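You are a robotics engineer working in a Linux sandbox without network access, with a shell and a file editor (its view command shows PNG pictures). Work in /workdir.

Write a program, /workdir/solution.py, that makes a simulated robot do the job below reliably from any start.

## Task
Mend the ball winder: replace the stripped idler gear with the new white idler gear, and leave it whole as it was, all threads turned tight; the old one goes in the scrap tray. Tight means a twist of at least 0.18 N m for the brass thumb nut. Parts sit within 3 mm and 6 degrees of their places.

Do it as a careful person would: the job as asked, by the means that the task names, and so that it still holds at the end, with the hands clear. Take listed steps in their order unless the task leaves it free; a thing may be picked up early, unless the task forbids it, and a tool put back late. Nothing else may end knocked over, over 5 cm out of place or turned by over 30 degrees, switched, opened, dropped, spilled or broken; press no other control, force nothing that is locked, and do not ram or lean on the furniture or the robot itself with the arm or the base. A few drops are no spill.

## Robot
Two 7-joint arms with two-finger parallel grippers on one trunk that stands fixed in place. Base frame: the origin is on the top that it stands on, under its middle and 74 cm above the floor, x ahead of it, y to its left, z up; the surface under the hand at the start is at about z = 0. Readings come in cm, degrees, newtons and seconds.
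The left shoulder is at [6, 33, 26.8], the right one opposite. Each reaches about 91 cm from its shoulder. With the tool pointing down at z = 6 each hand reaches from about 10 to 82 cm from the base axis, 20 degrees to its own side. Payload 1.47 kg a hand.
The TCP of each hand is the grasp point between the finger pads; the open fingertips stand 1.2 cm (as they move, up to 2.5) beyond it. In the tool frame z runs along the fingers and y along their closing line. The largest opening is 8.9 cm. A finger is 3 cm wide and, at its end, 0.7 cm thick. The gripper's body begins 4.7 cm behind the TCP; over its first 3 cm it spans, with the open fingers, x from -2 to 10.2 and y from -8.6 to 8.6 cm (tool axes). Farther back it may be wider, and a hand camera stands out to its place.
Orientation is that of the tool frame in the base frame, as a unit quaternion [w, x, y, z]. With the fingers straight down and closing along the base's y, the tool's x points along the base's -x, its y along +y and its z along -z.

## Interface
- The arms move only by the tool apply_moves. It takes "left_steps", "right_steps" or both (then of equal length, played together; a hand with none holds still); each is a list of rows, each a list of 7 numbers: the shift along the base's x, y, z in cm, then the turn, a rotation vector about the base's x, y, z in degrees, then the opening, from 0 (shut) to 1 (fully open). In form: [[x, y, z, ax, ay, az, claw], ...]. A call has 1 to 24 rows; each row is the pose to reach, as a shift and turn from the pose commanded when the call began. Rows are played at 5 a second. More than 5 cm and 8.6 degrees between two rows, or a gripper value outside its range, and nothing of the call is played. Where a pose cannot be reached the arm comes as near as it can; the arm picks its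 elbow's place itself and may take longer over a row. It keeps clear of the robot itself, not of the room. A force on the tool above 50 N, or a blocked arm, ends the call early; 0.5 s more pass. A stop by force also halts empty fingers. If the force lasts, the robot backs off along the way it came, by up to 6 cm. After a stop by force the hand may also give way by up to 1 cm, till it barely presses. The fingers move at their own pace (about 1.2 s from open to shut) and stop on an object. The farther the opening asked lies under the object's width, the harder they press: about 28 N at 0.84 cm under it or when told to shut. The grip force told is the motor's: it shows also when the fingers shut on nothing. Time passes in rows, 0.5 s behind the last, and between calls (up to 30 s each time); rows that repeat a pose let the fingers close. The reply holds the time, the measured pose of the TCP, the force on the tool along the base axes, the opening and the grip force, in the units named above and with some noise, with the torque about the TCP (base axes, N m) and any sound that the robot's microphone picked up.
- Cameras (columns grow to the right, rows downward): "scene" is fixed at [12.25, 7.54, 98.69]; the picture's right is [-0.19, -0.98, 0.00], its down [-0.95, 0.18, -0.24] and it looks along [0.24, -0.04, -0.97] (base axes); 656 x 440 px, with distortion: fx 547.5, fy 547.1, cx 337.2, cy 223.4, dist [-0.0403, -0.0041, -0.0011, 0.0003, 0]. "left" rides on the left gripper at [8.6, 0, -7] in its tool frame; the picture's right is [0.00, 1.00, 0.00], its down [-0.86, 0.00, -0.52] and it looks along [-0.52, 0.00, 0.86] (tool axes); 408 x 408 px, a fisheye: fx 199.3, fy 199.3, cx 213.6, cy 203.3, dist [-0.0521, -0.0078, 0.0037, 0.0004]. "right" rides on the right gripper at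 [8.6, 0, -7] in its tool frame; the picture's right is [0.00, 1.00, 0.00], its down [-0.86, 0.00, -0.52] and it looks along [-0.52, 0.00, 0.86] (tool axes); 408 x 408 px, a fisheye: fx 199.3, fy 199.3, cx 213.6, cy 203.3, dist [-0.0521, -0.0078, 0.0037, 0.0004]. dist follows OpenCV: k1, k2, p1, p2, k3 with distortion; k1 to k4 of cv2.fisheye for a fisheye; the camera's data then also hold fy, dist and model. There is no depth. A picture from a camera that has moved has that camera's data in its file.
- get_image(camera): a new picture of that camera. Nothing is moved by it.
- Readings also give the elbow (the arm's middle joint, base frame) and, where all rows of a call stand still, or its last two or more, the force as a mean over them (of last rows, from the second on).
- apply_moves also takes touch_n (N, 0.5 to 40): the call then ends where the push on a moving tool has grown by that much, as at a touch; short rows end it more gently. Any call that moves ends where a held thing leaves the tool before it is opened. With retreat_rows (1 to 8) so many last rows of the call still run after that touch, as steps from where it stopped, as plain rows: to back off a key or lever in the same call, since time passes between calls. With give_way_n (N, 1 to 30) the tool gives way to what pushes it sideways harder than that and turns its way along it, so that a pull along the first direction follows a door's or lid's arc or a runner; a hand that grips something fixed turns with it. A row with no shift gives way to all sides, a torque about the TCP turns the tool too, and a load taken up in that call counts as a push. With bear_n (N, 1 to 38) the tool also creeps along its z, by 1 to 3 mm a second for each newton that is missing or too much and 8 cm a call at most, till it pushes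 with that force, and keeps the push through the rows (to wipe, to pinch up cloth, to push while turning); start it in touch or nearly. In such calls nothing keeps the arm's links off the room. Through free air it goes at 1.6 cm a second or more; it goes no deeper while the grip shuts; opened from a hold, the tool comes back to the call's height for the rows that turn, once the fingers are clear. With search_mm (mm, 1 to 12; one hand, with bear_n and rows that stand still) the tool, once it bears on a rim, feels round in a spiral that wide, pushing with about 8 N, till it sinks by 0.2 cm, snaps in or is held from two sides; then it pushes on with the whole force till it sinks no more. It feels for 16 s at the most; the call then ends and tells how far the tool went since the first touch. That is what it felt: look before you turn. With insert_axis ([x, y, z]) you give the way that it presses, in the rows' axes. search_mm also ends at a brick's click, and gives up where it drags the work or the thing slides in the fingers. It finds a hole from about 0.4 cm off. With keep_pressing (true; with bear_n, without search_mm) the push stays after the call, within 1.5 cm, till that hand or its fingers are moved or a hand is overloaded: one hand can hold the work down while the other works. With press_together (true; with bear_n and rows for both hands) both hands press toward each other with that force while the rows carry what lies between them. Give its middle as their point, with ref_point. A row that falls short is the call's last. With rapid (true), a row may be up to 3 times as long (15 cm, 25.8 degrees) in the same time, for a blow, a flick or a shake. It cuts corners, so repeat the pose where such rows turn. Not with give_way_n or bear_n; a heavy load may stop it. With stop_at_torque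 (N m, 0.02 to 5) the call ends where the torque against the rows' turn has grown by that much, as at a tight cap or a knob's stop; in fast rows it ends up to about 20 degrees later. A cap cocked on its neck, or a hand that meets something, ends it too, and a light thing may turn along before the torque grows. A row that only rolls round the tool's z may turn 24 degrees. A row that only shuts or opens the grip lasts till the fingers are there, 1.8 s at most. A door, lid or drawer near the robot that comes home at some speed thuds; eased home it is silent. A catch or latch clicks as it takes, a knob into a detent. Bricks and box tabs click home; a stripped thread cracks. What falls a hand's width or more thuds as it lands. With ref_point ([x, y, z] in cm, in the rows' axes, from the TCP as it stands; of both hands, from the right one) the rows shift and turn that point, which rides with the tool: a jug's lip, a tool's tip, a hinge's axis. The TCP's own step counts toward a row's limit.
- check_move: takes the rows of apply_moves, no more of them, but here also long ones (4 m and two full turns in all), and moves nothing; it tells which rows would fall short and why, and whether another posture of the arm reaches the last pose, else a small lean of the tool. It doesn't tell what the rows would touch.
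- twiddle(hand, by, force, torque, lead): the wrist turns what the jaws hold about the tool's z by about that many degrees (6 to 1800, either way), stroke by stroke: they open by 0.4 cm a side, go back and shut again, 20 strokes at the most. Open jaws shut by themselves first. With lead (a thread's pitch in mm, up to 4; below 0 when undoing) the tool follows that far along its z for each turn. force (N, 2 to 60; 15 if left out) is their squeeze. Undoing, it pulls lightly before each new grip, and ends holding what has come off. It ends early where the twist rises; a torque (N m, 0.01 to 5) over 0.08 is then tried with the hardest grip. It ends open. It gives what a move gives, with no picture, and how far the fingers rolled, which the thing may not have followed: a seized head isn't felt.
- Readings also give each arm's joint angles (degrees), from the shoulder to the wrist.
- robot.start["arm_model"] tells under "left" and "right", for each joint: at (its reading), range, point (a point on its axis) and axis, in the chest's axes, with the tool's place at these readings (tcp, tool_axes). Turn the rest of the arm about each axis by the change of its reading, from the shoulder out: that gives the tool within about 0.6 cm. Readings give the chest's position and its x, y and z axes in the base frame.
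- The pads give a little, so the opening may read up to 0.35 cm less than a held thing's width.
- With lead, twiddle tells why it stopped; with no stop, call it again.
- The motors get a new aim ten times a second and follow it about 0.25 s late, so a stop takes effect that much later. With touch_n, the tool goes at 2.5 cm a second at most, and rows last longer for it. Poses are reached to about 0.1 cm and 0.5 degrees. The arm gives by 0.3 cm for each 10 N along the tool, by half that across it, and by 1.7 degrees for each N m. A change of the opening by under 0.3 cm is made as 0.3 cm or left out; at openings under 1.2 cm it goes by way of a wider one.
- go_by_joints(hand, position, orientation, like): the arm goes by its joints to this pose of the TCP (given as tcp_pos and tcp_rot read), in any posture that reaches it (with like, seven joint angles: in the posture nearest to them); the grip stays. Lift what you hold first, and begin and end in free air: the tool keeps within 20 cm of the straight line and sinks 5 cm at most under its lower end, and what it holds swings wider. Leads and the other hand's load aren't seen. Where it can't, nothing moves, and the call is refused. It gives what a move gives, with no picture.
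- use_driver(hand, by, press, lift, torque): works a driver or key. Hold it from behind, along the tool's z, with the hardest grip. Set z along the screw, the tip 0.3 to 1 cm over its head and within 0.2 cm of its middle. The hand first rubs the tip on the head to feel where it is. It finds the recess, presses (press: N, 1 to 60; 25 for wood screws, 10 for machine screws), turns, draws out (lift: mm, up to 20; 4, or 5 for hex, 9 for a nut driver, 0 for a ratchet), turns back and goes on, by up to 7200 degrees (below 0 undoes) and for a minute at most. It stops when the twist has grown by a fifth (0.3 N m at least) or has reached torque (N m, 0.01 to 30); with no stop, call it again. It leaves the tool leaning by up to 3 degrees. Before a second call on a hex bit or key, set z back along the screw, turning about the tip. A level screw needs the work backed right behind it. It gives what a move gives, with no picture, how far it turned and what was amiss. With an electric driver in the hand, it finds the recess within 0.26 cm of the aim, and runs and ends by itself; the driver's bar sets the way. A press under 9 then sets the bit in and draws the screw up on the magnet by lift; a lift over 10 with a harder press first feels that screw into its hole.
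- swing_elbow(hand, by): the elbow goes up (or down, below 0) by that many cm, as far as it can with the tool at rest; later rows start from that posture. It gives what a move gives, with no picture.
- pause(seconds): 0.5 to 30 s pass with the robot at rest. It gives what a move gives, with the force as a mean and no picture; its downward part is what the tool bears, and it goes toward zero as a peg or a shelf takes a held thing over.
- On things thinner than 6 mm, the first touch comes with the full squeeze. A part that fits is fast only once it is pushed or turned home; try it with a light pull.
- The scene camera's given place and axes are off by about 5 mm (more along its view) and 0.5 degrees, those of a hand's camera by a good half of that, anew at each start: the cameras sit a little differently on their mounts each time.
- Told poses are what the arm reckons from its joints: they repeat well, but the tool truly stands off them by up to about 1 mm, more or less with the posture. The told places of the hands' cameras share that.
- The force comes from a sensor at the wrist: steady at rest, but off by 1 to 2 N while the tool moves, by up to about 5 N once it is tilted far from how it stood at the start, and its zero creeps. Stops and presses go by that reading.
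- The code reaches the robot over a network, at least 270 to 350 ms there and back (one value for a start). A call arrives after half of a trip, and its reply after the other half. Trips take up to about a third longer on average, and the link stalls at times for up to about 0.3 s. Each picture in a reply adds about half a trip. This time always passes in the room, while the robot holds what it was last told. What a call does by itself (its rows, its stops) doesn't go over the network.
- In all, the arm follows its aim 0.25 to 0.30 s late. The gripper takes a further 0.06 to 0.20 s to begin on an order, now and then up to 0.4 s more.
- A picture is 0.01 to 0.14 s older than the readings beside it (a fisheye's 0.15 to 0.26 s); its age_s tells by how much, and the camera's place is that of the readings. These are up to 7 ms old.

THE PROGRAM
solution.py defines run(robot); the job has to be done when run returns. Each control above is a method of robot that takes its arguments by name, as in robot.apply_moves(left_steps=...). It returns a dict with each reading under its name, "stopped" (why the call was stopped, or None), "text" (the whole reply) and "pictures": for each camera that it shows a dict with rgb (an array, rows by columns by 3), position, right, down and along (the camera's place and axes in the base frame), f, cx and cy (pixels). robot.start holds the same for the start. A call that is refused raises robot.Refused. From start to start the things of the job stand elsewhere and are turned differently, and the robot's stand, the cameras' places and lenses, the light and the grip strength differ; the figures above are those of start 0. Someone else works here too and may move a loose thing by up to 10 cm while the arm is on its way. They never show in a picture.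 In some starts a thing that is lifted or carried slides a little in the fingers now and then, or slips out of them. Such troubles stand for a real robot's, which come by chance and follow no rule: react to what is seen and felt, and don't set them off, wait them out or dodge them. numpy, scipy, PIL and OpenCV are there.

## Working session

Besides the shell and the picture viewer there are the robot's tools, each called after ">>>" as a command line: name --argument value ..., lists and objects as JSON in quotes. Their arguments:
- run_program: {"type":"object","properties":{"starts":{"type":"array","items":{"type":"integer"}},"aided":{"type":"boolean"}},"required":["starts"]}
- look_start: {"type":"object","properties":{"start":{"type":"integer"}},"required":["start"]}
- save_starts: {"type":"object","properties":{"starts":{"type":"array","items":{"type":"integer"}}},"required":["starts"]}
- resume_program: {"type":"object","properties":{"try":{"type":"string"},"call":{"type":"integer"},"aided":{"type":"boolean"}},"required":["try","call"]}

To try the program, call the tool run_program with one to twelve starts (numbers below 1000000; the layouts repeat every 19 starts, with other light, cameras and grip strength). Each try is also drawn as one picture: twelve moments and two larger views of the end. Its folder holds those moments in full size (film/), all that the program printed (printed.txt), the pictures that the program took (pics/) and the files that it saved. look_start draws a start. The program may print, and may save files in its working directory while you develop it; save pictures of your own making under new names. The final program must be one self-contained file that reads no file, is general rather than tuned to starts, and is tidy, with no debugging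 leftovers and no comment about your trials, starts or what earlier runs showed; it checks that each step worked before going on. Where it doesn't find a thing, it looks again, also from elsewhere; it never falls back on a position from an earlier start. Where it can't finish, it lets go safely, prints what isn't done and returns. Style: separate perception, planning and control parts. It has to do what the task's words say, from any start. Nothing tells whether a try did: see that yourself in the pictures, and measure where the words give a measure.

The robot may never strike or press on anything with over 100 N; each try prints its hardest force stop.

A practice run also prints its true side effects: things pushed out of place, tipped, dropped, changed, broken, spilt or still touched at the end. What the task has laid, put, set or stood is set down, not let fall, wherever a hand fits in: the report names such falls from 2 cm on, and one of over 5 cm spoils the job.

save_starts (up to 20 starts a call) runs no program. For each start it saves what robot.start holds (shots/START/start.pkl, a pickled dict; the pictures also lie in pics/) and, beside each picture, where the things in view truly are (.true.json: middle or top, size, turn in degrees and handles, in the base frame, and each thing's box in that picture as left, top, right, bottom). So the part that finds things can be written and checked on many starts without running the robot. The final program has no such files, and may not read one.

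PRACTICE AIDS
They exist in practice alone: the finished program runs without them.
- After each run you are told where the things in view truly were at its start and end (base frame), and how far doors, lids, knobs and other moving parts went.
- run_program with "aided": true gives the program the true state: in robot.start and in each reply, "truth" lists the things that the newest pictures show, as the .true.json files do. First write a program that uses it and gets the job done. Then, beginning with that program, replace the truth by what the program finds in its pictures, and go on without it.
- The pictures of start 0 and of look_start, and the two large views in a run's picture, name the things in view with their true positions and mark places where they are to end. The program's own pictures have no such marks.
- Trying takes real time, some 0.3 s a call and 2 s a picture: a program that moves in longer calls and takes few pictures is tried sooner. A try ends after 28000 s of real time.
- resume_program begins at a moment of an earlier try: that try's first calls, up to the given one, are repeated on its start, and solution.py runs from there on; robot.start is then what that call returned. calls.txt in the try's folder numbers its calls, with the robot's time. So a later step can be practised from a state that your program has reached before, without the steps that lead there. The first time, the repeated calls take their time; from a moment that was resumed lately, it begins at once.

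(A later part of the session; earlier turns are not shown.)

```bash
cd /workdir && sed -n '57,$p' runs/021_start1/log.txt | grep -vE "settle|picture$" | cut -c1-270 | sed 's/the force on the tool changed by as much as was asked.*/TOUCH/' | sed -n '12,95p'
```

```text
   locate cone -> True [ 29.98 -36.95   4.02] err=[ 0.21 -0.14 -0.06] dyaw=0.0 tilt=100.2/102 e=0.70/634 cpu=10.5
  > reach_aslant right ['cone']
#37 r t=95 16 [   4.94   -1.88   -1.54   -0.24    0.44 -122.86    1.  ]  p=[ 30.04 -36.94  12.  ] f=-9.4 tl=0.4 F=[ 0.   0.  -0.2] T=0.00 o=8.89 j7=3 
#38 check_move every row is in reach
#39 r t=97 3 [-4.89  1.54 -4.4   2.52  9.35 -8.34  0.53]  p=[ 25.03 -35.43   7.61] f=-17.8 tl=10.1 F=[ 0.1 -0.2 -0.3] T=0.00 o=4.69 j7=9 
#40 r t=98 1 [ 0.12  0.03 -1.17 -0.19 -0.08  0.06  0.53]  p=[ 25.17 -35.34   6.45] f=-17.8 tl=9.9 F=[-0.2 -0.2 -0.1] T=0.00 o=4.69 j7=9 
#41 r t=102 14 [-0.02 -0.06 -2.01 -0.15  0.15  0.06  0.53] {'touch_n': 4.0} p=[ 25.17 -35.42   4.44] f=-17.7 tl=9.8 F=[-0.2  0.2 -0.1] T=0.01 o=4.69 j7=9 
#42 r t=104 2 [0. 0. 0. 0. 0. 0. 0.]  p=[ 25.2  -35.42   4.47] f=-17.8 tl=9.8 F=[-0.1 -0.1  0.5] T=0.00 o=3.57 j7=9 
#43 r t=106 4 [0. 0. 1. 0. 0. 0. 0.] {'touch_n': 14} p=[ 25.2  -35.43   5.42] f=-17.8 tl=9.8 F=[-0.2  0.  -0.5] T=0.00 o=3.57 j7=9 
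  > park right ['']
#44 r t=107 4 [0.   0.   5.61 0.   0.   0.   0.  ]  p=[ 25.17 -35.45  11.02] f=-17.8 tl=9.8 F=[-0.1  0.1 -0.1] T=0.00 o=0.28 j7=10 stopped in row 4 (right hand): the held thing left the tool; the commanded pose is now the measured one
#45 r t=109 4 [0. 0. 0. 0. 0. 0. 0.]  p=[ 25.17 -35.45  11.  ] f=-17.8 tl=9.8 F=[-0.2  0.1 -0.5] T=0.00 o=0.0 j7=10 
!! SETBACK the cone slipped out of the fingers
#46 r t=111 2 [0.   0.   0.   0.   0.   0.   0.18]  p=[ 25.17 -35.45  10.99] f=-17.8 tl=9.8 F=[ 0.1  0.1 -0.2] T=0.00 o=1.61 j7=10 
== drop cone 0
  > find_fallen right ['cone', '']
#47 r t=113 6 [0.   0.   7.51 0.   0.   0.   0.18]  p=[ 25.09 -35.44  18.59] f=-17.8 tl=9.8 F=[-0.1 -0.1 -0.2] T=0.00 o=1.61 j7=10 
#48 r t=117 15 [   4.86   -1.54   -0.09  -11.02   -3.56 -111.32    1.  ]  p=[ 30.01 -36.99  18.45] f=-129.4 tl=0.2 F=[-0.4  0.1 -0.1] T=-0.01 o=8.89 j7=103 
#50 r t=122 16 [ -0.06   0.01   0.05   0.15   0.13 120.     1.  ]  p=[ 29.98 -36.99  18.46] f=-9.6 tl=0.1 F=[ 0.1  0.  -0.3] T=0.00 o=8.89 j7=2 
#52 r t=126 16 [ -0.03   0.01   0.04  -0.08  -0.11 120.21   1.  ]  p=[ 29.95 -36.98  18.54] f=111.0 tl=0.2 F=[-0.2 -0.1 -0.2] T=-0.01 o=8.89 j7=-99 
   patches cone -> [array([ 24.95, -35.98,   3.  ]), array([ 32.75, -36.58,  10.2 ]), array([  9.95, -35.38,   0.  ]), array([  9.95, -30.58,   0.  ]), array([ 49.55, -28.78,   8.4 ]), array([ 49.55, -40.18,   9.  ]), array([ 49.55, -46.18,   8.4 ]), array([ 49.55, -34.
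#54 r t=130 3 [-5.    1.   -6.19 -0.03  0.16  0.04  1.  ]  p=[ 24.92 -35.9   12.39] f=110.8 tl=0.2 F=[-0.2 -0.1  0. ] T=0.00 o=8.89 j7=-98 
#56 r t=134 15 [   0.03   -0.08   -0.04    0.15    0.13 -119.71    1.  ]  p=[ 24.97 -36.04  12.3 ] f=-8.9 tl=0.1 F=[-0.4 -0.1  0. ] T=0.00 o=8.89 j7=0 
#58 r t=139 15 [  -0.02    0.06    0.05   -0.13   -0.06 -119.98    1.  ]  p=[ 24.97 -36.    12.38] f=-129.1 tl=0.3 F=[-0.1 -0.3  0. ] T=0.00 o=8.89 j7=100 
   locate cone -> True [ 31.29 -37.67   4.14] err=[ 0.16 -0.12 -0.06] dyaw=0.0 tilt=101.9/102 e=0.75/626 cpu=10.4
  > reach_aslant right ['cone']
#60 r t=154 15 [  6.32  -1.67  -0.38   0.04   0.41 118.62   1.  ]  p=[ 31.25 -37.65  11.96] f=-10.2 tl=0.0 F=[-0.2 -0.1  0. ] T=-0.01 o=8.89 j7=-1 
#61 check_move every row is in reach
#62 r t=156 3 [-4.96  1.26 -4.37  1.06  4.89 -4.11  0.53]  p=[ 26.28 -36.37   7.57] f=-14.3 tl=5.1 F=[-0.3 -0.4  0.1] T=0.00 o=4.76 j7=3 
#63 r t=158 1 [ 0.01 -0.02 -1.16  0.15 -0.1  -0.07  0.53]  p=[ 26.27 -36.48   6.44] f=-14.3 tl=5.1 F=[-0.4  0.  -0.2] T=0.01 o=4.76 j7=3 
#64 r t=161 14 [ 0.02  0.09 -2.03  0.15 -0.1  -0.07  0.53] {'touch_n': 4.0} p=[ 26.27 -36.36   4.39] f=-14.4 tl=4.9 F=[ 0.1  0.  -0.3] T=0.00 o=4.76 j7=2 
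#65 r t=163 2 [0. 0. 0. 0. 0. 0. 0.]  p=[ 26.28 -36.36   4.41] f=-14.3 tl=4.9 F=[ 0.  -0.1  0.4] T=-0.01 o=3.57 j7=2 
#66 r t=165 4 [0. 0. 1. 0. 0. 0. 0.] {'touch_n': 14} p=[ 26.37 -36.34   5.47] f=-14.4 tl=4.8 F=[ 0.  -0.3 -0.3] T=-0.01 o=3.57 j7=2 
  > park right ['']
#67 r t=167 4 [0.   0.   5.82 0.   0.   0.   0.  ]  p=[ 26.34 -36.34  11.27] f=-14.4 tl=4.8 F=[-0.1  0.  -0.1] T=0.00 o=3.57 j7=3 
#68 r t=168 2 [ 5.03 -1.32  0.73 -1.34 -4.6   3.98  0.  ]  p=[ 31.38 -37.62  11.93] f=-10.6 tl=0.4 F=[-0.1  0.  -0.4] T=0.00 o=3.57 j7=-0 
#69 check_move every row is in reach
#70 r t=172 12 [ -4.87 -10.5   -0.58  13.59   9.   -89.36   0.  ]  p=[ 26.45 -48.2   11.38] f=-100.5 tl=15.0 F=[ 0.  -0.3 -0.2] T=0.03 o=3.57 j7=48 
#71 r t=174 3 [ 0.06  0.08 -3.33  0.01  0.25  0.09  0.  ]  p=[ 26.52 -48.08   8.07] f=-100.4 tl=14.8 F=[ 0.  -0.2 -0.4] T=0.02 o=3.57 j7=46 
   pose_in_hand cone -> moved [ 0.13 -0.03 -0.02] [0. 0. 0.] [ 25.7  -53.07   6.89] err=[ 0.08 -0.19 -0.07] dyaw=0.0 tilt=92.0/92 e=0.82/137 cpu=0.0
#73 check_move every row is in reach
#74 r t=178 5 [  1.58  -2.39  -0.     0.06  -0.27 -35.15   0.  ]  p=[ 28.1  -50.5    8.05] f=-135.3 tl=14.9 F=[ 0.1 -0.3 -0.7] T=0.02 o=3.57 j7=71 
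   pose_in_hand cone -> moved [ 0.01 -0.02  0.03] [0. 0. 0.] [ 24.59 -54.15   6.89] err=[-0.12 -0.19 -0.05] dyaw=0.0 tilt=91.9/92 e=0.91/131 cpu=0.0
#76 check_move every row is in reach
#77 r t=180 1 [ 0.18 -0.14  0.    0.1  -0.05 -3.36  0.  ]  p=[ 28.33 -50.6    8.07] f=-138.8 tl=14.9 F=[-0.1 -0.4 -0.8] T=0.02 o=3.57 j7=74 
#78 r t=182 5 [-0.05 -0.04 -2.44  0.21  0.06  0.14  0.  ] {'touch_n': 3.0} p=[ 28.3  -50.63   5.64] f=-138.7 tl=14.9 F=[-0.2 -0.2 -0.4] T=0.01 o=3.57 j7=70 
#79 r t=185 20 [-0.02 -0.01 -1.72  0.22  0.06  0.03  0.  ] {'touch_n': 3.0} p=[ 28.26 -50.66   5.04] f=-138.8 tl=15.3 F=[-0.3 -0.1  0.7] T=0.02 o=3.57 j7=68 stopped in row 10 (right hand): TOUCH
#80 r t=187 4 [0. 0. 0. 0. 0. 0. 0.]  p=[ 28.26 -50.66   5.04] f=-138.8 tl=15.3 F=[-0.2  0.   0.3] T=0.01 o=3.57 j7=68 
#81 r t=188 2 [0.   0.   0.   0.   0.   0.   0.53]  p=[ 28.26 -50.65   5.04] f=-138.8 tl=15.2 F=[ 0.  -0.1  0. ] T=0.02 o=4.69 j7=68 
#82 r t=190 4 [0.   0.   4.   0.   0.   0.   0.53]  p=[ 28.23 -50.58   9.03] f=-138.8 tl=15.3 F=[ 0.  -0.1 -0.2] T=0.01 o=4.69 j7=75 
  > find_fallen right ['cone', '']
#83 r t=193 7 [0.   0.   9.47 0.   0.   0.   0.53]  p=[ 28.23 -50.64  18.55] f=-138.8 tl=15.3 F=[ 0.1 -0.4 -0.3] T=0.02 o=4.69 j7=83 
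#84 r t=195 5 [ -3.67  -3.43  -0.05  -7.2   13.65 -29.55   1.  ]  p=[ 24.59 -54.03  18.47] f=-168.3 tl=0.3 F=[-0.2 -0.3 -0.2] T=-0.01 o=8.89 j7=114 
#86 r t=199 15 [ -0.03  -0.04   0.03  -0.2    0.24 119.68   1.  ]  p=[ 24.56 -54.07  18.48] f=-48.5 tl=0.2 F=[-0.3  0.  -0.1] T=0.00 o=8.89 j7=9 
#88 r t=204 15 [  0.    -0.     0.02  -0.16   0.22 119.91   1.  ]  p=[ 24.55 -54.07  18.5 ] f=71.2 tl=0.2 F=[ 0.  -0.3 -0.1] T=0.00 o=8.89 j7=-94 
   patches cone -> [array([ 26.76, -51.27,   3.6 ]), array([  4.56, -37.47,   0.  ])] [ 24.56 -54.07   3.87] err=[ 0.03 -0.3   0.53] dyaw=0.0 tilt=91.8/102 e=0.70/168 cpu=1.2
#90 r t=207 3 [ 2.21  2.8  -5.55  0.15 -0.18  7.47  1.  ]  p=[ 26.73 -51.27  12.92] f=78.6 tl=0.1 F=[-0.1 -0.3 -0.5] T=0.01 o=8.89 j7=-95 
#92 r t=212 15 [   0.03   -0.      0.03   -0.13    0.05 -119.89    1.  ]  p=[ 26.81 -51.3   13.03] f=-41.5 tl=0.3 F=[ 0.   0.  -0.1] T=0.00 o=8.89 j7=10 
#94 r t=216 15 [  -0.05    0.03   -0.08   -0.09   -0.3  -119.86    1.  ]  p=[ 26.76 -51.29  12.89] f=-161.5 tl=0.1 F=[-0.1 -0.1 -0.3] T=0.00 o=8.89 j7=116 
   locate cone -> True [ 24.76 -53.88   4.04] err=[ 0.12 -0.13 -0.05] dyaw=0.0 tilt=101.9/102 e=0.79/619 cpu=10.9
  > reach_aslant right ['cone']
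#96 r t=232 15 [ -2.    -2.59  -0.89   0.12  -0.06 113.42   1.  ]  p=[ 24.72 -53.87  12.02] f=-47.8 tl=0.3 F=[-0.1 -0.3 -0.2] T=-0.01 o=8.89 j7=10 
#97 check_move every row is in reach
#98 r t=237 14 [  4.07   3.61  -4.53 -66.19   3.16 -80.97   0.53]  p=[ 28.81 -50.24   7.46] f=-137.7 tl=60.1 F=[ 0.1  0.3 -0.1] T=0.01 o=4.69 j7=140 
#99 r t=238 2 [-0.02 -0.02 -1.76 -0.08 -0.25 -0.28  0.53]  p=[ 28.8  -50.24   5.71] f=-138.3 tl=60.2 F=[-0.5  0.1 -0.2] T=0.03 o=4.69 j7=140 
#100 r t=242 14 [-0.01 -0.02 -2.01  0.38  0.05  0.24  0.53] {'touch_n': 4.0} p=[ 28.8  -50.29   3.72] f=-137.7 tl=59.9 F=[-0.5  0.4 -0.2] T=0.05 o=4.69 j7=140 
#101 r t=244 2 [0. 0. 0. 0. 0. 0. 0.]  p=[ 28.79 -50.28   3.73] f=-137.7 tl=59.8 F=[-0.3  0.3  0.1] T=0.04 o=3.64 j7=140 
#102 r t=245 4 [0. 0. 1. 0. 0. 0. 0.] {'touch_n': 14} p=[ 28.73 -50.27   4.69] f=-137.7 tl=59.8 F=[-0.2  0.4 -0.5] T=0.02 o=3.64 j7=140 
  > park right ['']
#103 r t=247 2 [0.   0.   2.92 0.   0.   0.   0.  ]  p=[ 28.73 -50.29   7.61] f=-137.7 tl=59.9 F=[-0.1  0.2 -0.7] T=-0.01 o=3.64 j7=140 
#104 r t=250 14 [-4.03 -3.58  4.39 65.81 -3.68 80.42  0.  ]  p=[ 24.75 -53.89  12.04] f=-48.4 tl=0.2 F=[ 0.1 -0.2 -0.8] T=0.01 o=3.64 j7=12 
#105 check_move every row is in reach
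#106 r t=254 8 [  1.83  -2.8   -2.72  38.89  13.47 -42.93   0.  ]  p=[ 26.63 -56.69   9.31] f=-93.5 tl=40.5 F=[ 0.2 -0.2 -0.3] T=0.07 o=3.64 j7=14 
   pose_in_hand cone -> moved [0.03 0.01 0.04] [0. 0. 0.] [ 26.65 -56.02   3.97] err=[0.09 0.09 0.02] dyaw=0.0 tilt=1.6/2 e=0.83/138 cpu=0.0
#108 check_move every row is in reach
#109 r t=258 12 [-0.45  0.6  -0.03 -0.42 -0.34 90.37  0.  ]  p=[ 26.13 -56.06   9.3 ] f=-2.7 tl=39.9 F=[-0.1 -0.3 -0.2] T=0.00 o=3.36 j7=-22 
   pose_in_hand cone -> moved [0.   0.01 0.56] [-0.31 -6.59 -0.  ] [ 25.52 -56.03   4.52] err=[-0.74  0.02  3.52] dyaw=0.0 tilt=8.7/1 e=0.80/132 cpu=0.0
#111 check_move every row is in reach
#112 r t=264 20 [   2.94    2.95   -1.1   -93.38  -31.65 -109.59    0.  ]  p=[ 29.04 -53.06   8.2 ] f=-139.9 tl=40.3 F=[-0.2  0.  -0.1] T=-0.02 o=3.36 j7=150 
   pose_in_hand cone -> moved [-0.01 -0.02  0.67] [0. 0. 0.] [ 25.5  -56.05   7.45] err=[2.05 1.73 1.63] dyaw=0.0 tilt=88.9/25 e=0.80/132 cpu=0.0
#114 check_move every row is in reach
#115 r t=267 1 [ 0.05 -0.02  0.    0.6   0.11  0.18  0.  ]  p=[ 29.14 -53.14   8.14] f=-139.7 tl=39.8 F=[ 0.   0.2 -0.1] T=-0.01 o=3.36 j7=148 
#116 r t=268 7 [-0.05  0.06 -3.   -0.54 -0.19 -0.01  0.  ] {'touch_n': 3.0} p=[ 29.15 -53.14   7.64] f=-139.7 tl=39.8 F=[0.  0.1 0.2] T=-0.01 o=3.36 j7=149 stopped in row 3 (right hand): TOUCH
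#117 r t=270 4 [0. 0. 0. 0. 0. 0. 0.]  p=[ 29.15 -53.13   7.64] f=-139.7 tl=39.8 F=[-0.3  0.1  0.2] T=0.00 o=3.36 j7=149 
```

View /workdir/runs/021_start1/film.png

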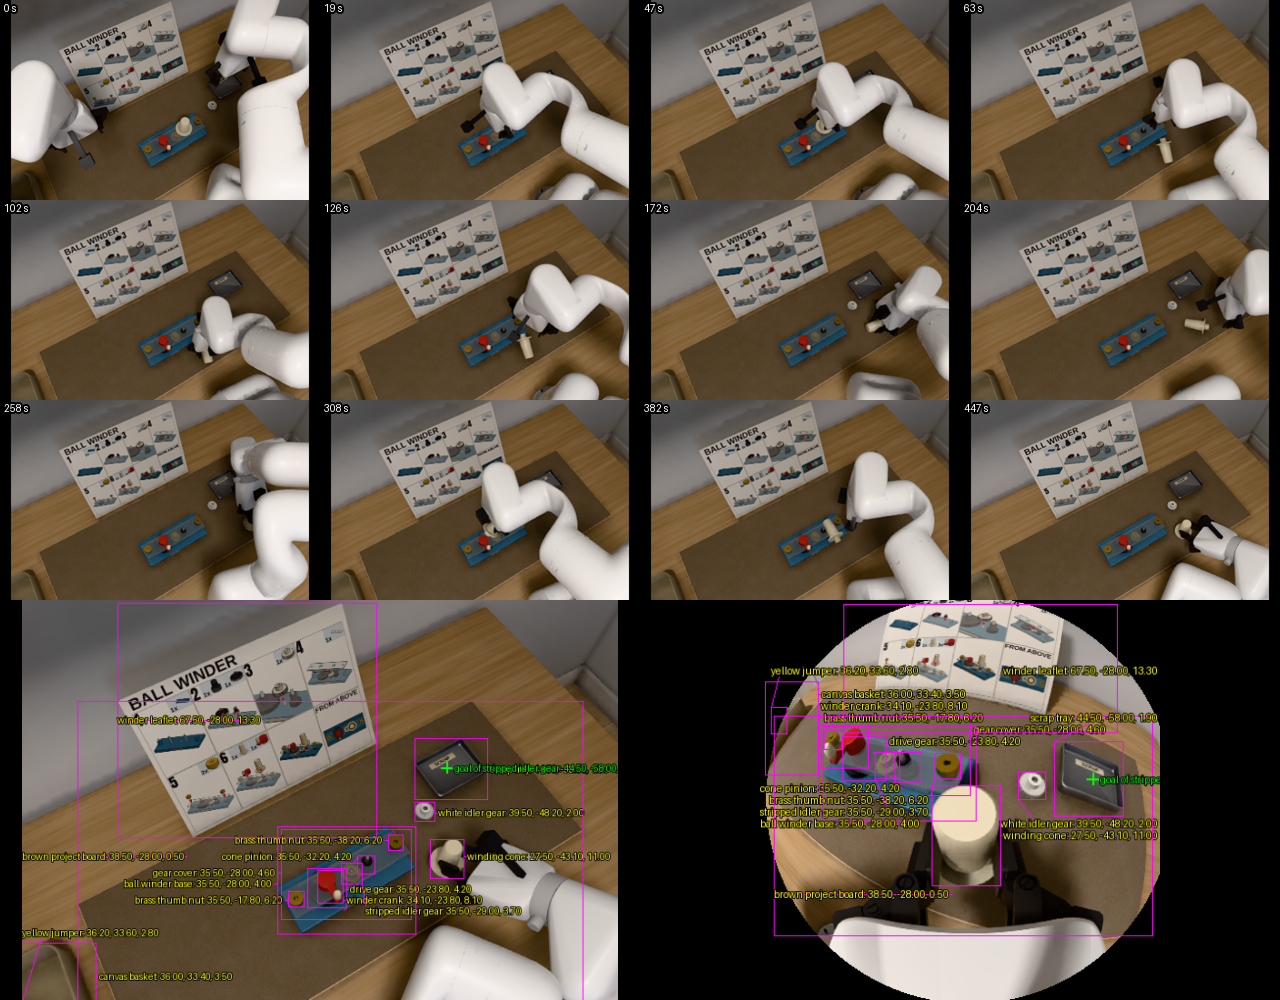

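```bash
cd /workdir && n=$(grep -n '!! SETBACK the fingers do not' runs/021_start2/log.txt | head -1 | cut -d: -f1); grep -nE "^(==|!!|  DROP|  >|   locate)" runs/021_start2/log.txt | cut -c1-140 | sed -n '12,40p'; sed -n "$((n-9)),$((n))p" runs/021_start2/log.txt | cut -c1-230; grep "out of reach" runs/021_start{2,10,5}/log.txt | sed 's/F=.*j7/j7/; s/hand out of reach, approached as far as the arm can//' | cut -c10-260 | head -30
```

```text
105:  > find_fallen left ['cone', '']
120:   locate cone -> True [26.42 -2.78  0.9 ] err=[ 0.02  0.02 -0.05] dyaw=0.0 tilt=0.0/0 e=0.85/613 cpu=10.0
123:== drop crank 0
137:!! SETBACK the hand cannot reach its aim
140:== drop crank 0
141:  > park left ['']
154:== drop nut by the crank 0
217:  DROP nut by the crank [36.24 27.67  8.28] 36.95630106052501
219:  > find_fallen left ['nut by the crank', '']
235:   locate nut by the crank -> True [36.41 27.89  0.9 ] err=[ 0.01 -0.01  0.  ] dyaw=0.0 tilt=0.0/0 e=0.87/224 cpu=10.1
255:  > park left ['']
270:== drop nut by the crank 1
289:  DROP nut by the crank [36.59 26.9   7.4 ] 2.2456617751264587
291:  > find_fallen left ['nut by the crank', '']
306:   locate nut by the crank -> True [36.66 26.91  0.9 ] err=[0.06 0.01 0.  ] dyaw=0.0 tilt=0.0/0 e=0.86/224 cpu=9.8
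354:!! SETBACK the fingers do not get round the nut by the crank
355:== drop nut by the crank 1
356:  > find_fallen left ['nut by the crank', '']
371:   locate nut by the crank -> True [36.62 26.93  0.9 ] err=[0.02 0.03 0.  ] dyaw=0.0 tilt=0.0/0 e=0.85/224 cpu=7.5
418:!! SETBACK the fingers do not get round the nut by the crank
419:== drop nut by the crank 1
420:  > find_fallen left ['nut by the crank', '']
435:   locate nut by the crank -> True [36.67 26.91  0.9 ] err=[0.07 0.01 0.  ] dyaw=0.0 tilt=0.0/0 e=0.86/224 cpu=8.7
482:!! SETBACK the fingers do not get round the nut by the crank
483:== drop nut by the crank 1
484:  > find_fallen left ['nut by the crank', '']
499:   locate nut by the crank -> True [36.67 26.9   0.9 ] err=[ 0.07 -0.    0.  ] dyaw=0.0 tilt=0.0/0 e=0.82/224 cpu=9.8
546:!! SETBACK the fingers do not get round the nut by the crank
547:== drop nut by the crank 1
      settle nut by the crank [36.66 26.95  0.9 ] e=0.76/75 c=0.86 s=0.76 moved=0.03
   confirm nut by the crank -> True [36.66 26.95  0.9 ] err=[0.06 0.05 0.  ] dyaw=0.0 tilt=0.0/0 e=0.76/75 cpu=0.0
      settle crank [27.59 27.11  0.9 ] e=0.85/138 c=0.90 s=0.85 moved=0.12
#234 l t=491 1 [ 0.09 -0.07  0.    0.    0.16 -0.02  0.46]  p=[36.74 26.99 11.93] f=-90.4 tl=0.2 F=[0.  0.  0.1] T=0.00 o=4.08 j7=-71 
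#235 l t=495 17 [-0.08 -0.04 -8.28  0.    0.16 -0.02  0.46] {'touch_n': 4.0} p=[36.62 26.92  3.66] f=-90.4 tl=0.2 F=[ 0.2 -0.2  0.3] T=-0.01 o=4.08 j7=-75 
#236 picture
      settle nut by the crank [36.67 26.99  0.9 ] e=0.69/75 c=0.29 s=0.00 moved=0.05
   confirm nut by the crank -> False [36.66 26.95  0.9 ] err=[0.06 0.05 0.  ] dyaw=0.0 tilt=0.0/0 e=0.69/75 cpu=0.0
#237 l t=498 4 [0.   0.   4.99 0.   0.   0.   0.46]  p=[36.65 26.88  8.65] f=-90.4 tl=0.1 F=[-0.2 -0.5  0.2] T=-0.01 o=4.08 j7=-72 
!! SETBACK the fingers do not get round the nut by the crank
start2/log.txt:#82 l t=184 4 [ -6.41   8.73   0.24  -0.09 -30.49   0.11   0.  ]  p=[30.2  23.5  11.03] f=-0.2 tl=25.7 j7=76 left : row 4 (row 4: joint 4 at its end (1 is at the shoulder); short by 1.7 cm and 5.0 degrees)
start2/log.txt:#160 l t=340 swing_elbow  {'hand': 'left', 'by': 25} p=[36.22 27.68 18.48] f=-129.7 tl=0.1 j7=-109 left : row 1
start2/log.txt:#429 l t=886 swing_elbow  {'hand': 'left', 'by': 25} p=[36.65 26.88 18.53] f=109.0 tl=0.2 j7=113 left : row 1
start10/log.txt:#183 r t=415 20 [ -0.43  -0.22   0.    41.79  15.42 148.01   1.  ]  p=[ 21.34 -54.46  18.39] f=-93.5 tl=58.8 j7=124 right : row 8 (row 8: joint 4 at its end (1 is at the shoulder); short by 0.1 cm and 9.0 degrees)
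start10/log.txt:#185 r t=416 9 [-0.83 -0.47  0.11 57.77 15.4  33.58  1.  ]  p=[ 21.44 -54.46  18.54] f=-91.8 tl=55.7 j7=120 right : row 1 (row 1: joint 4 at its end (1 is at the shoulder); short by 0.2 cm and 4.0 degrees)
start10/log.txt:#187 r t=418 20 [ -0.88  -0.45  -0.04  21.47  66.43 134.32   1.  ]  p=[ 21.44 -54.47  18.54] f=-91.9 tl=55.2 j7=119 right : row 1 (row 1: joint 4 at its end (1 is at the shoulder); short by 0.1 cm and 7.0 degrees)
start10/log.txt:#189 r t=421 20 [ -0.63  -0.03  -0.44  11.34  40.22 148.17   1.  ]  p=[ 21.54 -54.42  18.65] f=-91.6 tl=55.2 j7=119 right : row 1 (row 1: joint 4 at its end (1 is at the shoulder); short by 0.1 cm and 7.0 degrees)
start10/log.txt:#205 r t=459 5 [ -4.72   6.45  -0.07  -0.54 -33.28  -0.     0.  ]  p=[ 27.69 -24.85  10.94] f=-0.7 tl=20.0 j7=76 right : row 4 (row 4: joint 2, 4 at its end (1 is at the shoulder); short by 1.6 cm and 7.0 degrees)
start10/log.txt:#209 r t=471 swing_elbow  {'hand': 'right', 'by': 25} p=[ 22.51 -18.02  10.84] f=-0.2 tl=0.5 j7=31 right : row 1
start10/log.txt:#551 r t=1182 swing_elbow  {'hand': 'right', 'by': 25} p=[33.45 -6.95 18.42] f=43.4 tl=0.3 j7=13 right : row 1
start10/log.txt:#563 r t=1217 swing_elbow  {'hand': 'right', 'by': 25} p=[ 30.47 -32.86  12.  ] f=90.2 tl=0.3 j7=-84 right : row 1
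start10/log.txt:#586 r t=1259 swing_elbow  {'hand': 'right', 'by': 25} p=[ 38.14 -33.55  25.18] f=-1.0 tl=0.1 j7=13 right : row 1
start10/log.txt:#591 r t=1271 swing_elbow  {'hand': 'right', 'by': 25} p=[ 38.14 -33.57  25.22] f=119.0 tl=0.0 j7=-113 right : row 1
start10/log.txt:#615 r t=1344 swing_elbow  {'hand': 'right', 'by': 25} p=[ 41.52 -33.15  31.64] f=90.1 tl=0.2 j7=-82 right : row 1
start10/log.txt:#638 r t=1391 swing_elbow  {'hand': 'right', 'by': 25} p=[ 39.51 -32.78  25.21] f=0.3 tl=0.0 j7=5 right : row 1
start10/log.txt:#643 r t=1401 swing_elbow  {'hand': 'right', 'by': 25} p=[ 41.55 -32.81  25.22] f=119.9 tl=0.2 j7=-117 right : row 1
start10/log.txt:#658 r t=1442 swing_elbow  {'hand': 'right', 'by': 25} p=[ 30.47 -33.81  11.98] f=90.2 tl=0.0 j7=-84 right : row 1
start10/log.txt:#670 r t=1464 swing_elbow  {'hand': 'right', 'by': 25} p=[ 30.58 -39.98  18.49] f=-5.9 tl=3.7 j7=9 right : row 1
start10/log.txt:#674 r t=1475 swing_elbow  {'hand': 'right', 'by': 25} p=[ 30.78 -40.05  18.55] f=-15.5 tl=0.4 j7=15 right : row 1
start10/log.txt:#677 r t=1481 swing_elbow  {'hand': 'right', 'by': 25} p=[ 30.82 -40.04  18.51] f=104.0 tl=0.2 j7=-101 right : row 1
start10/log.txt:#686 r t=1510 swing_elbow  {'hand': 'right', 'by': 25} p=[ 30.75 -39.99  12.02] f=-15.7 tl=0.3 j7=14 right : row 1
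start10/log.txt:#701 r t=1539 swing_elbow  {'hand': 'right', 'by': 25} p=[ 30.61 -49.89   6.49] f=55.5 tl=0.1 j7=-69 right : row 1
start10/log.txt:#711 r t=1554 swing_elbow  {'hand': 'right', 'by': 25} p=[ 30.55 -49.94  18.5 ] f=55.9 tl=0.3 j7=-69 right : row 1
start10/log.txt:#713 r t=1557 swing_elbow  {'hand': 'right', 'by': 25} p=[ 30.56 -49.76  18.56] f=85.2 tl=0.3 j7=-95 right : row 1
start10/log.txt:#716 r t=1563 swing_elbow  {'hand': 'right', 'by': 25} p=[ 30.55 -49.83  18.46] f=-34.3 tl=0.2 j7=22 right : row 1
start10/log.txt:#719 r t=1569 swing_elbow  {'hand': 'right', 'by': 25} p=[ 30.52 -49.84  18.51] f=-154.3 tl=0.4 j7=142 right : row 1
start10/log.txt:#724 r t=1578 swing_elbow  {'hand': 'right', 'by': 25} p=[ 30.37 -49.96  11.02] f=-35.4 tl=0.4 j7=23 right : row 1
start10/log.txt:#727 r t=1584 swing_elbow  {'hand': 'right', 'by': 25} p=[ 30.35 -49.98  11.02] f=85.4 tl=0.0 j7=-98 right : row 1
start10/log.txt:#743 r t=1620 swing_elbow  {'hand': 'right', 'by': 25} p=[ 36.94 -44.59  18.49] f=99.2 tl=0.3 j7=-126 right : row 1
start10/log.txt:#748 r t=1630 swing_elbow  {'hand': 'right', 'by': 25} p=[ 36.91 -44.65  18.45] f=-140.4 tl=0.0 j7=108 right : row 1
```

```bash
cd /workdir && grep -nE "^(==|!!|  DROP)|go_by" runs/021_start5/log.txt | sed 's/F=.*j7/j7/' | cut -c1-250 | sed -n '5,60p' | uniq -f1; n=$(grep -n 'stopped on its way' runs/021_start5/log.txt | head -1 | cut -d: -f1);  sed -n "$((n-22)),$((n+4))p" runs/021_start5/log.txt | grep -v settle | cut -c1-330
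```

```text
44:== drop cone 0
58:  DROP cone [36.92  0.98  9.41] 29.228449014837427
220:!! SETBACK the cone is nowhere to be seen
221:== drop cone 0
381:!! SETBACK the cone is nowhere to be seen
382:== drop cone 0
540:!! SETBACK the cone is nowhere to be seen
542:#441 l t=1272 go_by_joints  {'hand': 'left', 'position': [33.0, 33.02, 33.0], 'orientation': [0.0, 1.0, 0.0, 0.0], 'like': [67.6, -37.7, -44.0, 125.4, -25.3, 84.3, 0.0]} p=[32.98 33.05 33.01] f=-0.0 tl=0.2 j7=26 
543:== drop cone 0
717:!! SETBACK the hand cannot reach its aim
719:#594 l t=1711 go_by_joints  {'hand': 'left', 'position': [33.0, 33.02, 33.0], 'orientation': [0.0, 1.0, 0.0, 0.0], 'like': [67.6, -37.7, -44.0, 125.4, -25.3, 84.3, 0.0]} p=[33.   33.06 32.99] f=0.1 tl=0.1 j7=26 
720:== drop cone 0
725:!! SETBACK the hand cannot reach its aim
727:#599 l t=1721 go_by_joints  {'hand': 'left', 'position': [33.0, 33.02, 33.0], 'orientation': [0.0, 1.0, 0.0, 0.0], 'like': [67.6, -37.7, -44.0, 125.4, -25.3, 84.3, 0.0]} p=[33.03 33.06 32.96] f=0.1 tl=0.3 j7=26 
728:== drop cone 0
754:!! SETBACK the hand cannot reach its aim
755:== drop cone 0
788:== drop crank 0
803:  DROP crank [32.58 17.39  8.85] 34.603135934822404
862:== drop nut by the crank 0
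925:  DROP nut by the crank [35.6 24.7  7.6] 2.9049413201167225
958:!! SETBACK the hand cannot reach its aim
960:#791 l t=2140 go_by_joints  {'hand': 'left', 'position': [33.0, 33.02, 33.0], 'orientation': [0.0, 1.0, 0.0, 0.0], 'like': [67.6, -37.7, -44.0, 125.4, -25.3, 84.3, 0.0]} p=[33.02 33.04 33.04] f=0.1 tl=0.1 j7=26 
961:== drop nut by the crank 0
966:!! SETBACK the hand cannot reach its aim
968:#796 l t=2152 go_by_joints  {'hand': 'left', 'position': [33.0, 33.02, 33.0], 'orientation': [0.0, 1.0, 0.0, 0.0], 'like': [67.6, -37.7, -44.0, 125.4, -25.3, 84.3, 0.0]} p=[33.02 33.06 33.  ] f=0.0 tl=0.2 j7=26 
969:== drop nut by the crank 0
1013:== drop nut by the crank 1
1034:  DROP nut by the crank [33.87 12.58  7.75] 25.95047233545998
1089:== drop nut by the cone 0
1154:  DROP nut by the cone [40.73 -3.7   7.53] 24.987892387467397
1211:== drop nut by the cone 1
1232:  DROP nut by the cone [40.43 -2.11  8.28] 23.71338990260913
1289:== drop cover 0
1307:  DROP cover [43.05 21.4   6.59] 2.5025444628665916
1412:== drop stripped gear 0
1429:  DROP stripped gear [40.8  12.38  5.74] 23.752390753769102
1467:!! SETBACK the hand cannot reach its aim
1468:#1154 l t=2988 go_by_joints  {'hand': 'left', 'position': [33.0, 33.02, 33.0], 'orientation': [0.0, 1.0, 0.0, 0.0], 'like': [67.6, -37.7, -44.0, 125.4, -25.3, 84.3, 0.0]} p=[33.02 33.08 33.01] f=0.1 tl=0.0 j7=26 hardest press of base, trunk or a
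1469:== drop stripped gear 0
1520:!! SETBACK the hand cannot reach its aim
1522:#1197 l t=3096 go_by_joints  {'hand': 'left', 'position': [33.0, 33.02, 33.0], 'orientation': [0.0, 1.0, 0.0, 0.0], 'like': [67.6, -37.7, -44.0, 125.4, -25.3, 84.3, 0.0]} p=[33.04 33.04 33.01] f=0.0 tl=0.2 j7=26 hardest press of base, trunk or a
1523:== drop stripped gear 0
1529:!! SETBACK the hand cannot reach its aim
1531:#1203 l t=3109 go_by_joints  {'hand': 'left', 'position': [33.0, 33.02, 33.0], 'orientation': [0.0, 1.0, 0.0, 0.0], 'like': [67.6, -37.7, -44.0, 125.4, -25.3, 84.3, 0.0]} p=[33.01 32.98 32.98] f=0.1 tl=0.2 j7=26 hardest press of base, trunk or a
1532:== drop stripped gear 0
1548:!! SETBACK the hand cannot reach its aim
1550:#1218 l t=3140 go_by_joints  {'hand': 'left', 'position': [33.0, 33.02, 33.0], 'orientation': [0.0, 1.0, 0.0, 0.0], 'like': [67.6, -37.7, -44.0, 125.4, -25.3, 84.3, 0.0]} p=[33.04 33.   32.99] f=0.2 tl=0.1 j7=26 hardest press of base, trunk or a
1551:== drop stripped gear 0
1557:!! SETBACK the hand cannot reach its aim
1559:#1224 l t=3151 go_by_joints  {'hand': 'left', 'position': [33.0, 33.02, 33.0], 'orientation': [0.0, 1.0, 0.0, 0.0], 'like': [67.6, -37.7, -44.0, 125.4, -25.3, 84.3, 0.0]} p=[33.05 33.03 33.01] f=0.1 tl=0.2 j7=26 hardest press of base, trunk or a
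1560:== drop stripped gear 0
1573:!! SETBACK the hand was stopped on its way
1574:== drop stripped gear 0
1609:!! SETBACK the hand was stopped on its way
1610:== drop stripped gear 0
== drop stripped gear 0
  > park left ['']
#1219 l t=3142 8 [ -8.17  -8.15 -20.99   0.11  -0.02 -23.65   0.  ]  p=[24.79 24.86 12.  ] f=-23.7 tl=0.1 F=[ 0.8 -0.4  0. ] T=-0.02 o=3.36 j7=22 hardest press of base, trunk or arm so far: 52 N
#1220 check_move left hand would fall short: row 1, 2 (row 1: joint 2, 4 at its end (1 is at the shoulder); short by 1.6 cm and 59.0 degrees; another posture of the arm reaches the last pose)
#1221 check_move every row is in reach
#1222 l t=3145 14 [  0.28  -3.08  -5.64  26.74 -67.9   79.05   0.  ]  p=[25.   24.02 10.79] f=-2.4 tl=15.8 F=[ 1.   0.  -0.9] T=-0.02 o=3.36 j7=78 left hand out of reach, approached as far as the arm can: row 4 (row 4: joint 2, 4 at its end (1 is at the shoulder); short by 0.4 cm and 6.0 degrees) | hardest press of base, trunk o
!! SETBACK the hand cannot reach its aim
#1223 l t=3148 12 [ 0.    0.   17.21  0.    0.    0.    0.  ]  p=[24.92 24.05 27.99] f=-2.4 tl=15.8 F=[ 1.   0.5 -1. ] T=-0.05 o=3.36 j7=80 hardest press of base, trunk or arm so far: 52 N
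#1224 l t=3151 go_by_joints  {'hand': 'left', 'position': [33.0, 33.02, 33.0], 'orientation': [0.0, 1.0, 0.0, 0.0], 'like': [67.6, -37.7, -44.0, 125.4, -25.3, 84.3, 0.0]} p=[33.05 33.03 33.01] f=0.1 tl=0.2 F=[ 0.8 -0.1 -0.8] T=-0.01 o=3.36 j7=26 hardest press of base, trunk or arm so far: 52 N
== drop stripped gear 0
  > park left ['']
#1225 l t=3153 9 [ -8.8   -8.95 -21.01   0.23  -0.05 -26.22   0.  ]  p=[24.18 24.06 11.99] f=-26.1 tl=0.3 F=[ 0.9  0.1 -0.8] T=-0.02 o=3.36 j7=22 hardest press of base, trunk or arm so far: 52 N
#1226 check_move left hand would fall short: row 1, 2 (row 1: joint 2, 4 at its end (1 is at the shoulder); short by 0.8 cm and 59.0 degrees; another posture of the arm reaches the last pose)
#1227 check_move left hand would fall short: row 1, 2 (row 1: joint 2, 4 at its end (1 is at the shoulder); short by 3.8 cm and 57.0 degrees; another posture of the arm reaches the last pose)
#1228 check_move every row is in reach
#1229 l t=3159 14 [ -0.03 -41.6   -4.65 -67.61 -22.74 -79.65   0.  ]  p=[ 24.14 -17.55   7.34] f=-116.3 tl=64.9 F=[ 1.1  1.  -0.2] T=-0.08 o=3.36 j7=24 hardest press of base, trunk or arm so far: 52 N
#1230 l t=3161 1 [ 0.01  0.01 -0.95 -0.08  0.04  0.09  0.  ]  p=[ 24.25 -17.64   6.57] f=-116.0 tl=65.0 F=[ 0.6  1.7 -0.3] T=0.02 o=3.36 j7=23 the left wrist leant on something, up to 7 N | hardest press of base, trunk or arm so far: 52 N
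#1231 picture
   pose_in_hand stripped gear -> moved [ 0.03  0.01 -0.36] [0. 0. 0.] [ 23.64 -18.93   4.08] err=[ 0.03 -0.06 -0.47] dyaw=0.0 tilt=1.4/1 e=0.89/208 cpu=0.0
#1232 check_move every row is in reach
#1233 l t=3163 6 [-0.24 -0.79 -0.21 -1.39  0.5  44.77  0.  ]  p=[ 24.58 -17.84   6.79] f=-113.2 tl=65.2 F=[ 1.2  0.6 -0.4] T=-0.13 o=3.36 j7=22 the left wrist leant on something, up to 34 N | hardest press of base, trunk or arm so far: 52 N | stopped in row 3 (left hand): the arm was blocked; the commanded pose is now the measur
#1234 l t=3165 4 [0. 0. 0. 0. 0. 0. 0.]  p=[ 24.6  -17.9    6.91] f=-113.3 tl=65.3 F=[ 1.1  0.5 -0.2] T=-0.11 o=3.36 j7=22 hardest press of base, trunk or arm so far: 52 N
!! SETBACK the hand was stopped on its way
== drop stripped gear 0
  > survey left []
#1235 l t=3168 8 [ 0.    0.   11.59  0.    0.    0.    0.  ]  p=[ 24.62 -17.9   18.46] f=-113.3 tl=65.4 F=[ 0.8  0.7 -0.4] T=-0.07 o=3.36 j7=35 hardest press of base, trunk or arm so far: 52 N
#1236 l t=3172 20 [  10.01   27.28    0.04   -5.32  -75.95 -126.21    0.  ]  p=[34.58  9.37 18.52] f=103.7 tl=5.9 F=[ 0.5 -0.2 -0.5] T=-0.01 o=3.36 j7=-41 hardest press of base, trunk or arm so far: 52 N
```

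View /workdir/runs/021_start5/film.png

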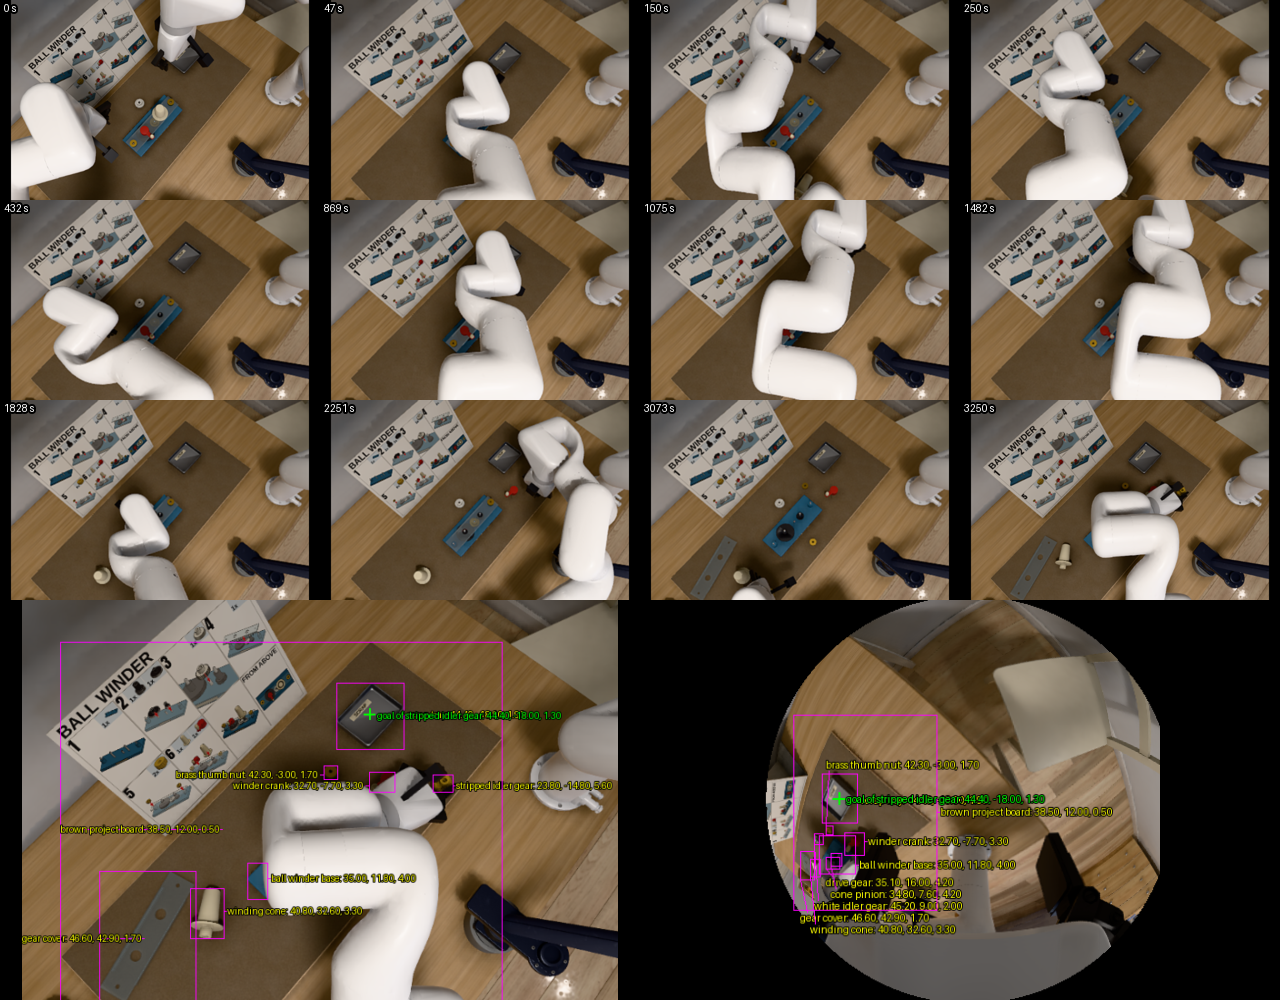

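```bash
cd /workdir && cat src/32_fallen.py && sed -n '1,75p' src/10_shapes.py
```

```text
# ----------------------------------------------------------------------------
# Perception: things that have fallen and may lie any way up
# ----------------------------------------------------------------------------

class ColourVolume:
    """How much each spot round a centre shows a colour that no other thing accounts for."""

    def __init__(self, colour, views, others, centre, radius, cell):
        self.colour, self.cell = colour, cell
        self.corner = at_height(centre, 0) - (radius, radius, 0)
        shape = (round(2 * radius / cell), round(2 * radius / cell), round(11 / cell))
        points = self.corner + cell * np.indices(shape).reshape(3, -1).T
        alike = [Body((solid,), body.pose) for body in others for solid in body.solids
                 if solid.colour == colour or {solid.colour, colour} <= PALE]
        total, weight = np.zeros(len(points)), np.zeros(len(points))
        self.pictures = []
        for view in views:
            telling = 1 - view.mask([*alike, view.hand])
            shown = shade(view.image, view.board_colour, colour)
            self.pictures.append((view, (telling * (shown - 0.4)).astype(np.float32)))
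            pixels = view.project(points)
            seen = view.sees(points, others) * sample(telling, pixels)
            total += seen * sample(shown, pixels)
            weight += seen
        self.values = ((total + 0.1) / (weight + 0.5)).reshape(shape)

    def overlap(self, body):
        """How much more colour than lack of it lies within the body's outline."""
        return sum(float(np.vdot(view.mask([body], 0), picture)) for view, picture in self.pictures[-3:])

    def at(self, points):
        return map_coordinates(self.values, np.moveaxis(points - self.corner, -1, 0) / self.cell, order=1)

    def peaks(self, size):
        """The middles of the patches of about that size, with how clearly each stands out."""
        blur = size / 4 / self.cell
        response = gaussian_filter(self.values, blur) - 0.7 * gaussian_filter(self.values, (3 * blur, 3 * blur, blur))
        tops = np.argwhere((response == maximum_filter(response, round(6 * blur))) & (response > 0.18))
        return [(self.corner + self.cell * top, response[tuple(top)]) for top in tops]


def attitudes(thing):
    """Rotations spread over the ways in which the thing may have come to lie."""
    if thing.solids is COVER:
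        return [thing.pose.upright(turn).R @ rotation([0, pitch, 0]) @ rotation([roll, 0, 0])
                for turn in span(40, 8) for pitch in span(10, 10) for roll in span(90, 30)]
    found = []
    for tilt in range(0, 181, 30):
        count = max(1, round(12 * math.sin(math.radians(tilt))))
        found += [about_z(360 * k / count) @ rotation([0, tilt, 0]) @ about_z(spin)
                  for k in range(count) for spin in range(0, thing.period or 1, 24)]
    return found


def drift_into(volume, body, centre, starts):
    """Lets the body wander from each attitude into the colour near a centre, once turning and once not."""
    random = np.random.default_rng(0)
    cloud = body.cloud()
    middle = cloud.mean(axis=0)
    cloud = cloud[random.permutation(len(cloud))[:120]] - middle
    lever = np.linalg.norm(cloud, axis=1).max()
    turns, agility = np.concatenate([starts, starts]), np.repeat([0, 15 / lever], len(starts))[:, None]
    places, scores = np.tile(centre, (len(turns), 1)), np.full(len(turns), -1.0)
    for step in np.geomspace(0.2 * lever, 0.02 * lever, 70):
        new_places = places + random.normal(0, step, places.shape)
        new_turns = rotation(random.normal(0, step, places.shape) * agility) @ turns
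        new_scores = volume.at(new_places[:, None] + cloud @ new_turns.transpose(0, 2, 1)).mean(axis=1)
        better = new_scores > scores
        places[better], turns[better], scores[better] = new_places[better], new_turns[better], new_scores[better]
    return [Pose(place - turn @ middle, turn) for place, turn in zip(places, turns)]


def likely_poses(thing, volume, centre, count=40):
    """The poses near a centre, each unlike the others, in which the thing's outline covers its colour best."""
    body = coloured(thing.shape, thing.colour)
    poses = drift_into(volume, body, centre, attitudes(thing))
    axes, alike = [0, 2] if thing.period else [2], 0.9 / np.ptp(body.cloud(), axis=0).max()
    chosen = []
    for pose in sorted(poses, key=lambda pose: -volume.overlap(body.at(pose))):
        if len(chosen) < count and all(np.abs(pose.R - other.R)[:, axes].max() > alike for other in chosen):
            chosen.append(pose)
    return chosen


def fit_fallen(part, poses, views, others, floor):
    """Fits the part's edges from each of the poses and gives the pose that the pictures bear out best."""
    def refined(pose, reaches):
        spread = [0.5, 0.5, 0.5, 15, 15, 15 if part.period else 0]
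        return fit_edges([part.shape.at(pose)], views, others, spread, pose.R, reaches=reaches)

    def worth(pose):
        body = part.shape.at(pose)
        share, count = edge_match([body], views, others)
        corners = body.corners()
        sunk = np.max(floor(corners) - corners[:, 2])
        return (share - 0.4) * count * (0.3 + colour_match([body], views, others)) * ramp(sunk, 0.8, 0.2)

    best = sorted((refined(pose, (6, 4, 3)) for pose in poses), key=worth)[-6:]
    if not part.period:
        best += [pose @ Pose([0, 0, 2 * part.waist], rotation([180, 0, 0])) for pose in best[-2:]]
    return max((refined(refined(pose, (4, 3, 2)), (2, 2, 1.5)) for pose in best), key=worth)


# ----------------------------------------------------------------------------
# Shapes of the parts
# ----------------------------------------------------------------------------

@dataclass(frozen=True)
class Round:
    """An upright cylinder or cone stump; rims names the ends (0 and 1) that show an edge."""
    z0: float
    z1: float
    r0: float
    r1: float = 0.0
    x: float = 0.0
    y: float = 0.0
    bore: float = 0.0
    rims: tuple = (0, 1)
    colour: str = ""
    opaque: bool = True

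    def radius(self, z):
        return self.r0 + ((self.r1 or self.r0) - self.r0) * (z - self.z0) / (self.z1 - self.z0)

    def holds(self, points, margin):
        z = points[..., 2]
        off = np.hypot(points[..., 0] - self.x, points[..., 1] - self.y)
        return (z > self.z0 - margin) & (z < self.z1 + margin) & (off < self.radius(z) + margin)

    def box(self):
        r = max(self.r0, self.r1)
        return np.array([[self.x - r, self.y - r, self.z0], [self.x + r, self.y + r, self.z1]])

    @functools.cache
    def corners(self):
        return np.concatenate([circle(self.x, self.y, z, self.radius(z), 0.6)[0] for z in (self.z0, self.z1)])

    def edges(self, eye, spacing):
        """Points and tangents of the rims and of the outline seen from eye."""
        ends = [(self.z0, self.z1)[end] for end in self.rims]
        parts = [circle(self.x, self.y, z, self.radius(z), spacing) for z in ends]
        if self.bore:
            end = self.z1 if eye[2] > self.z0 else self.z0
            parts.append(circle(self.x, self.y, end, self.bore, spacing / 2))
        offset = eye[:2] - (self.x, self.y)
        reach = self.radius(eye[2]) / max(norm(offset), 1e-6)
        if abs(reach) < 1:
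            for side in (-1, 1):
                angle = math.atan2(offset[1], offset[0]) + side * math.acos(reach)
                ends = [(self.x + self.radius(z) * math.cos(angle),
                         self.y + self.radius(z) * math.sin(angle), z) for z in (self.z0, self.z1)]
                parts.append(line(*ends, spacing))
        return parts


@dataclass(frozen=True)
class Block:
    """A box along its own axes; holes are (x, y, radius) through it."""
    x0: float
    x1: float
    y0: float
    y1: float
    z0: float
    z1: float
    holes: tuple = ()
    colour: str = ""
    opaque: bool = True

    def holds(self, points, margin):
        low, high = self.box()
        return np.all((points > low - margin) & (points < high + margin), axis=-1)

    def box(self):
        return np.array([[self.x0, self.y0, self.z0], [self.x1, self.y1, self.z1]])

    @functools.cache
    def corners(self):
        low, high = self.box()
```

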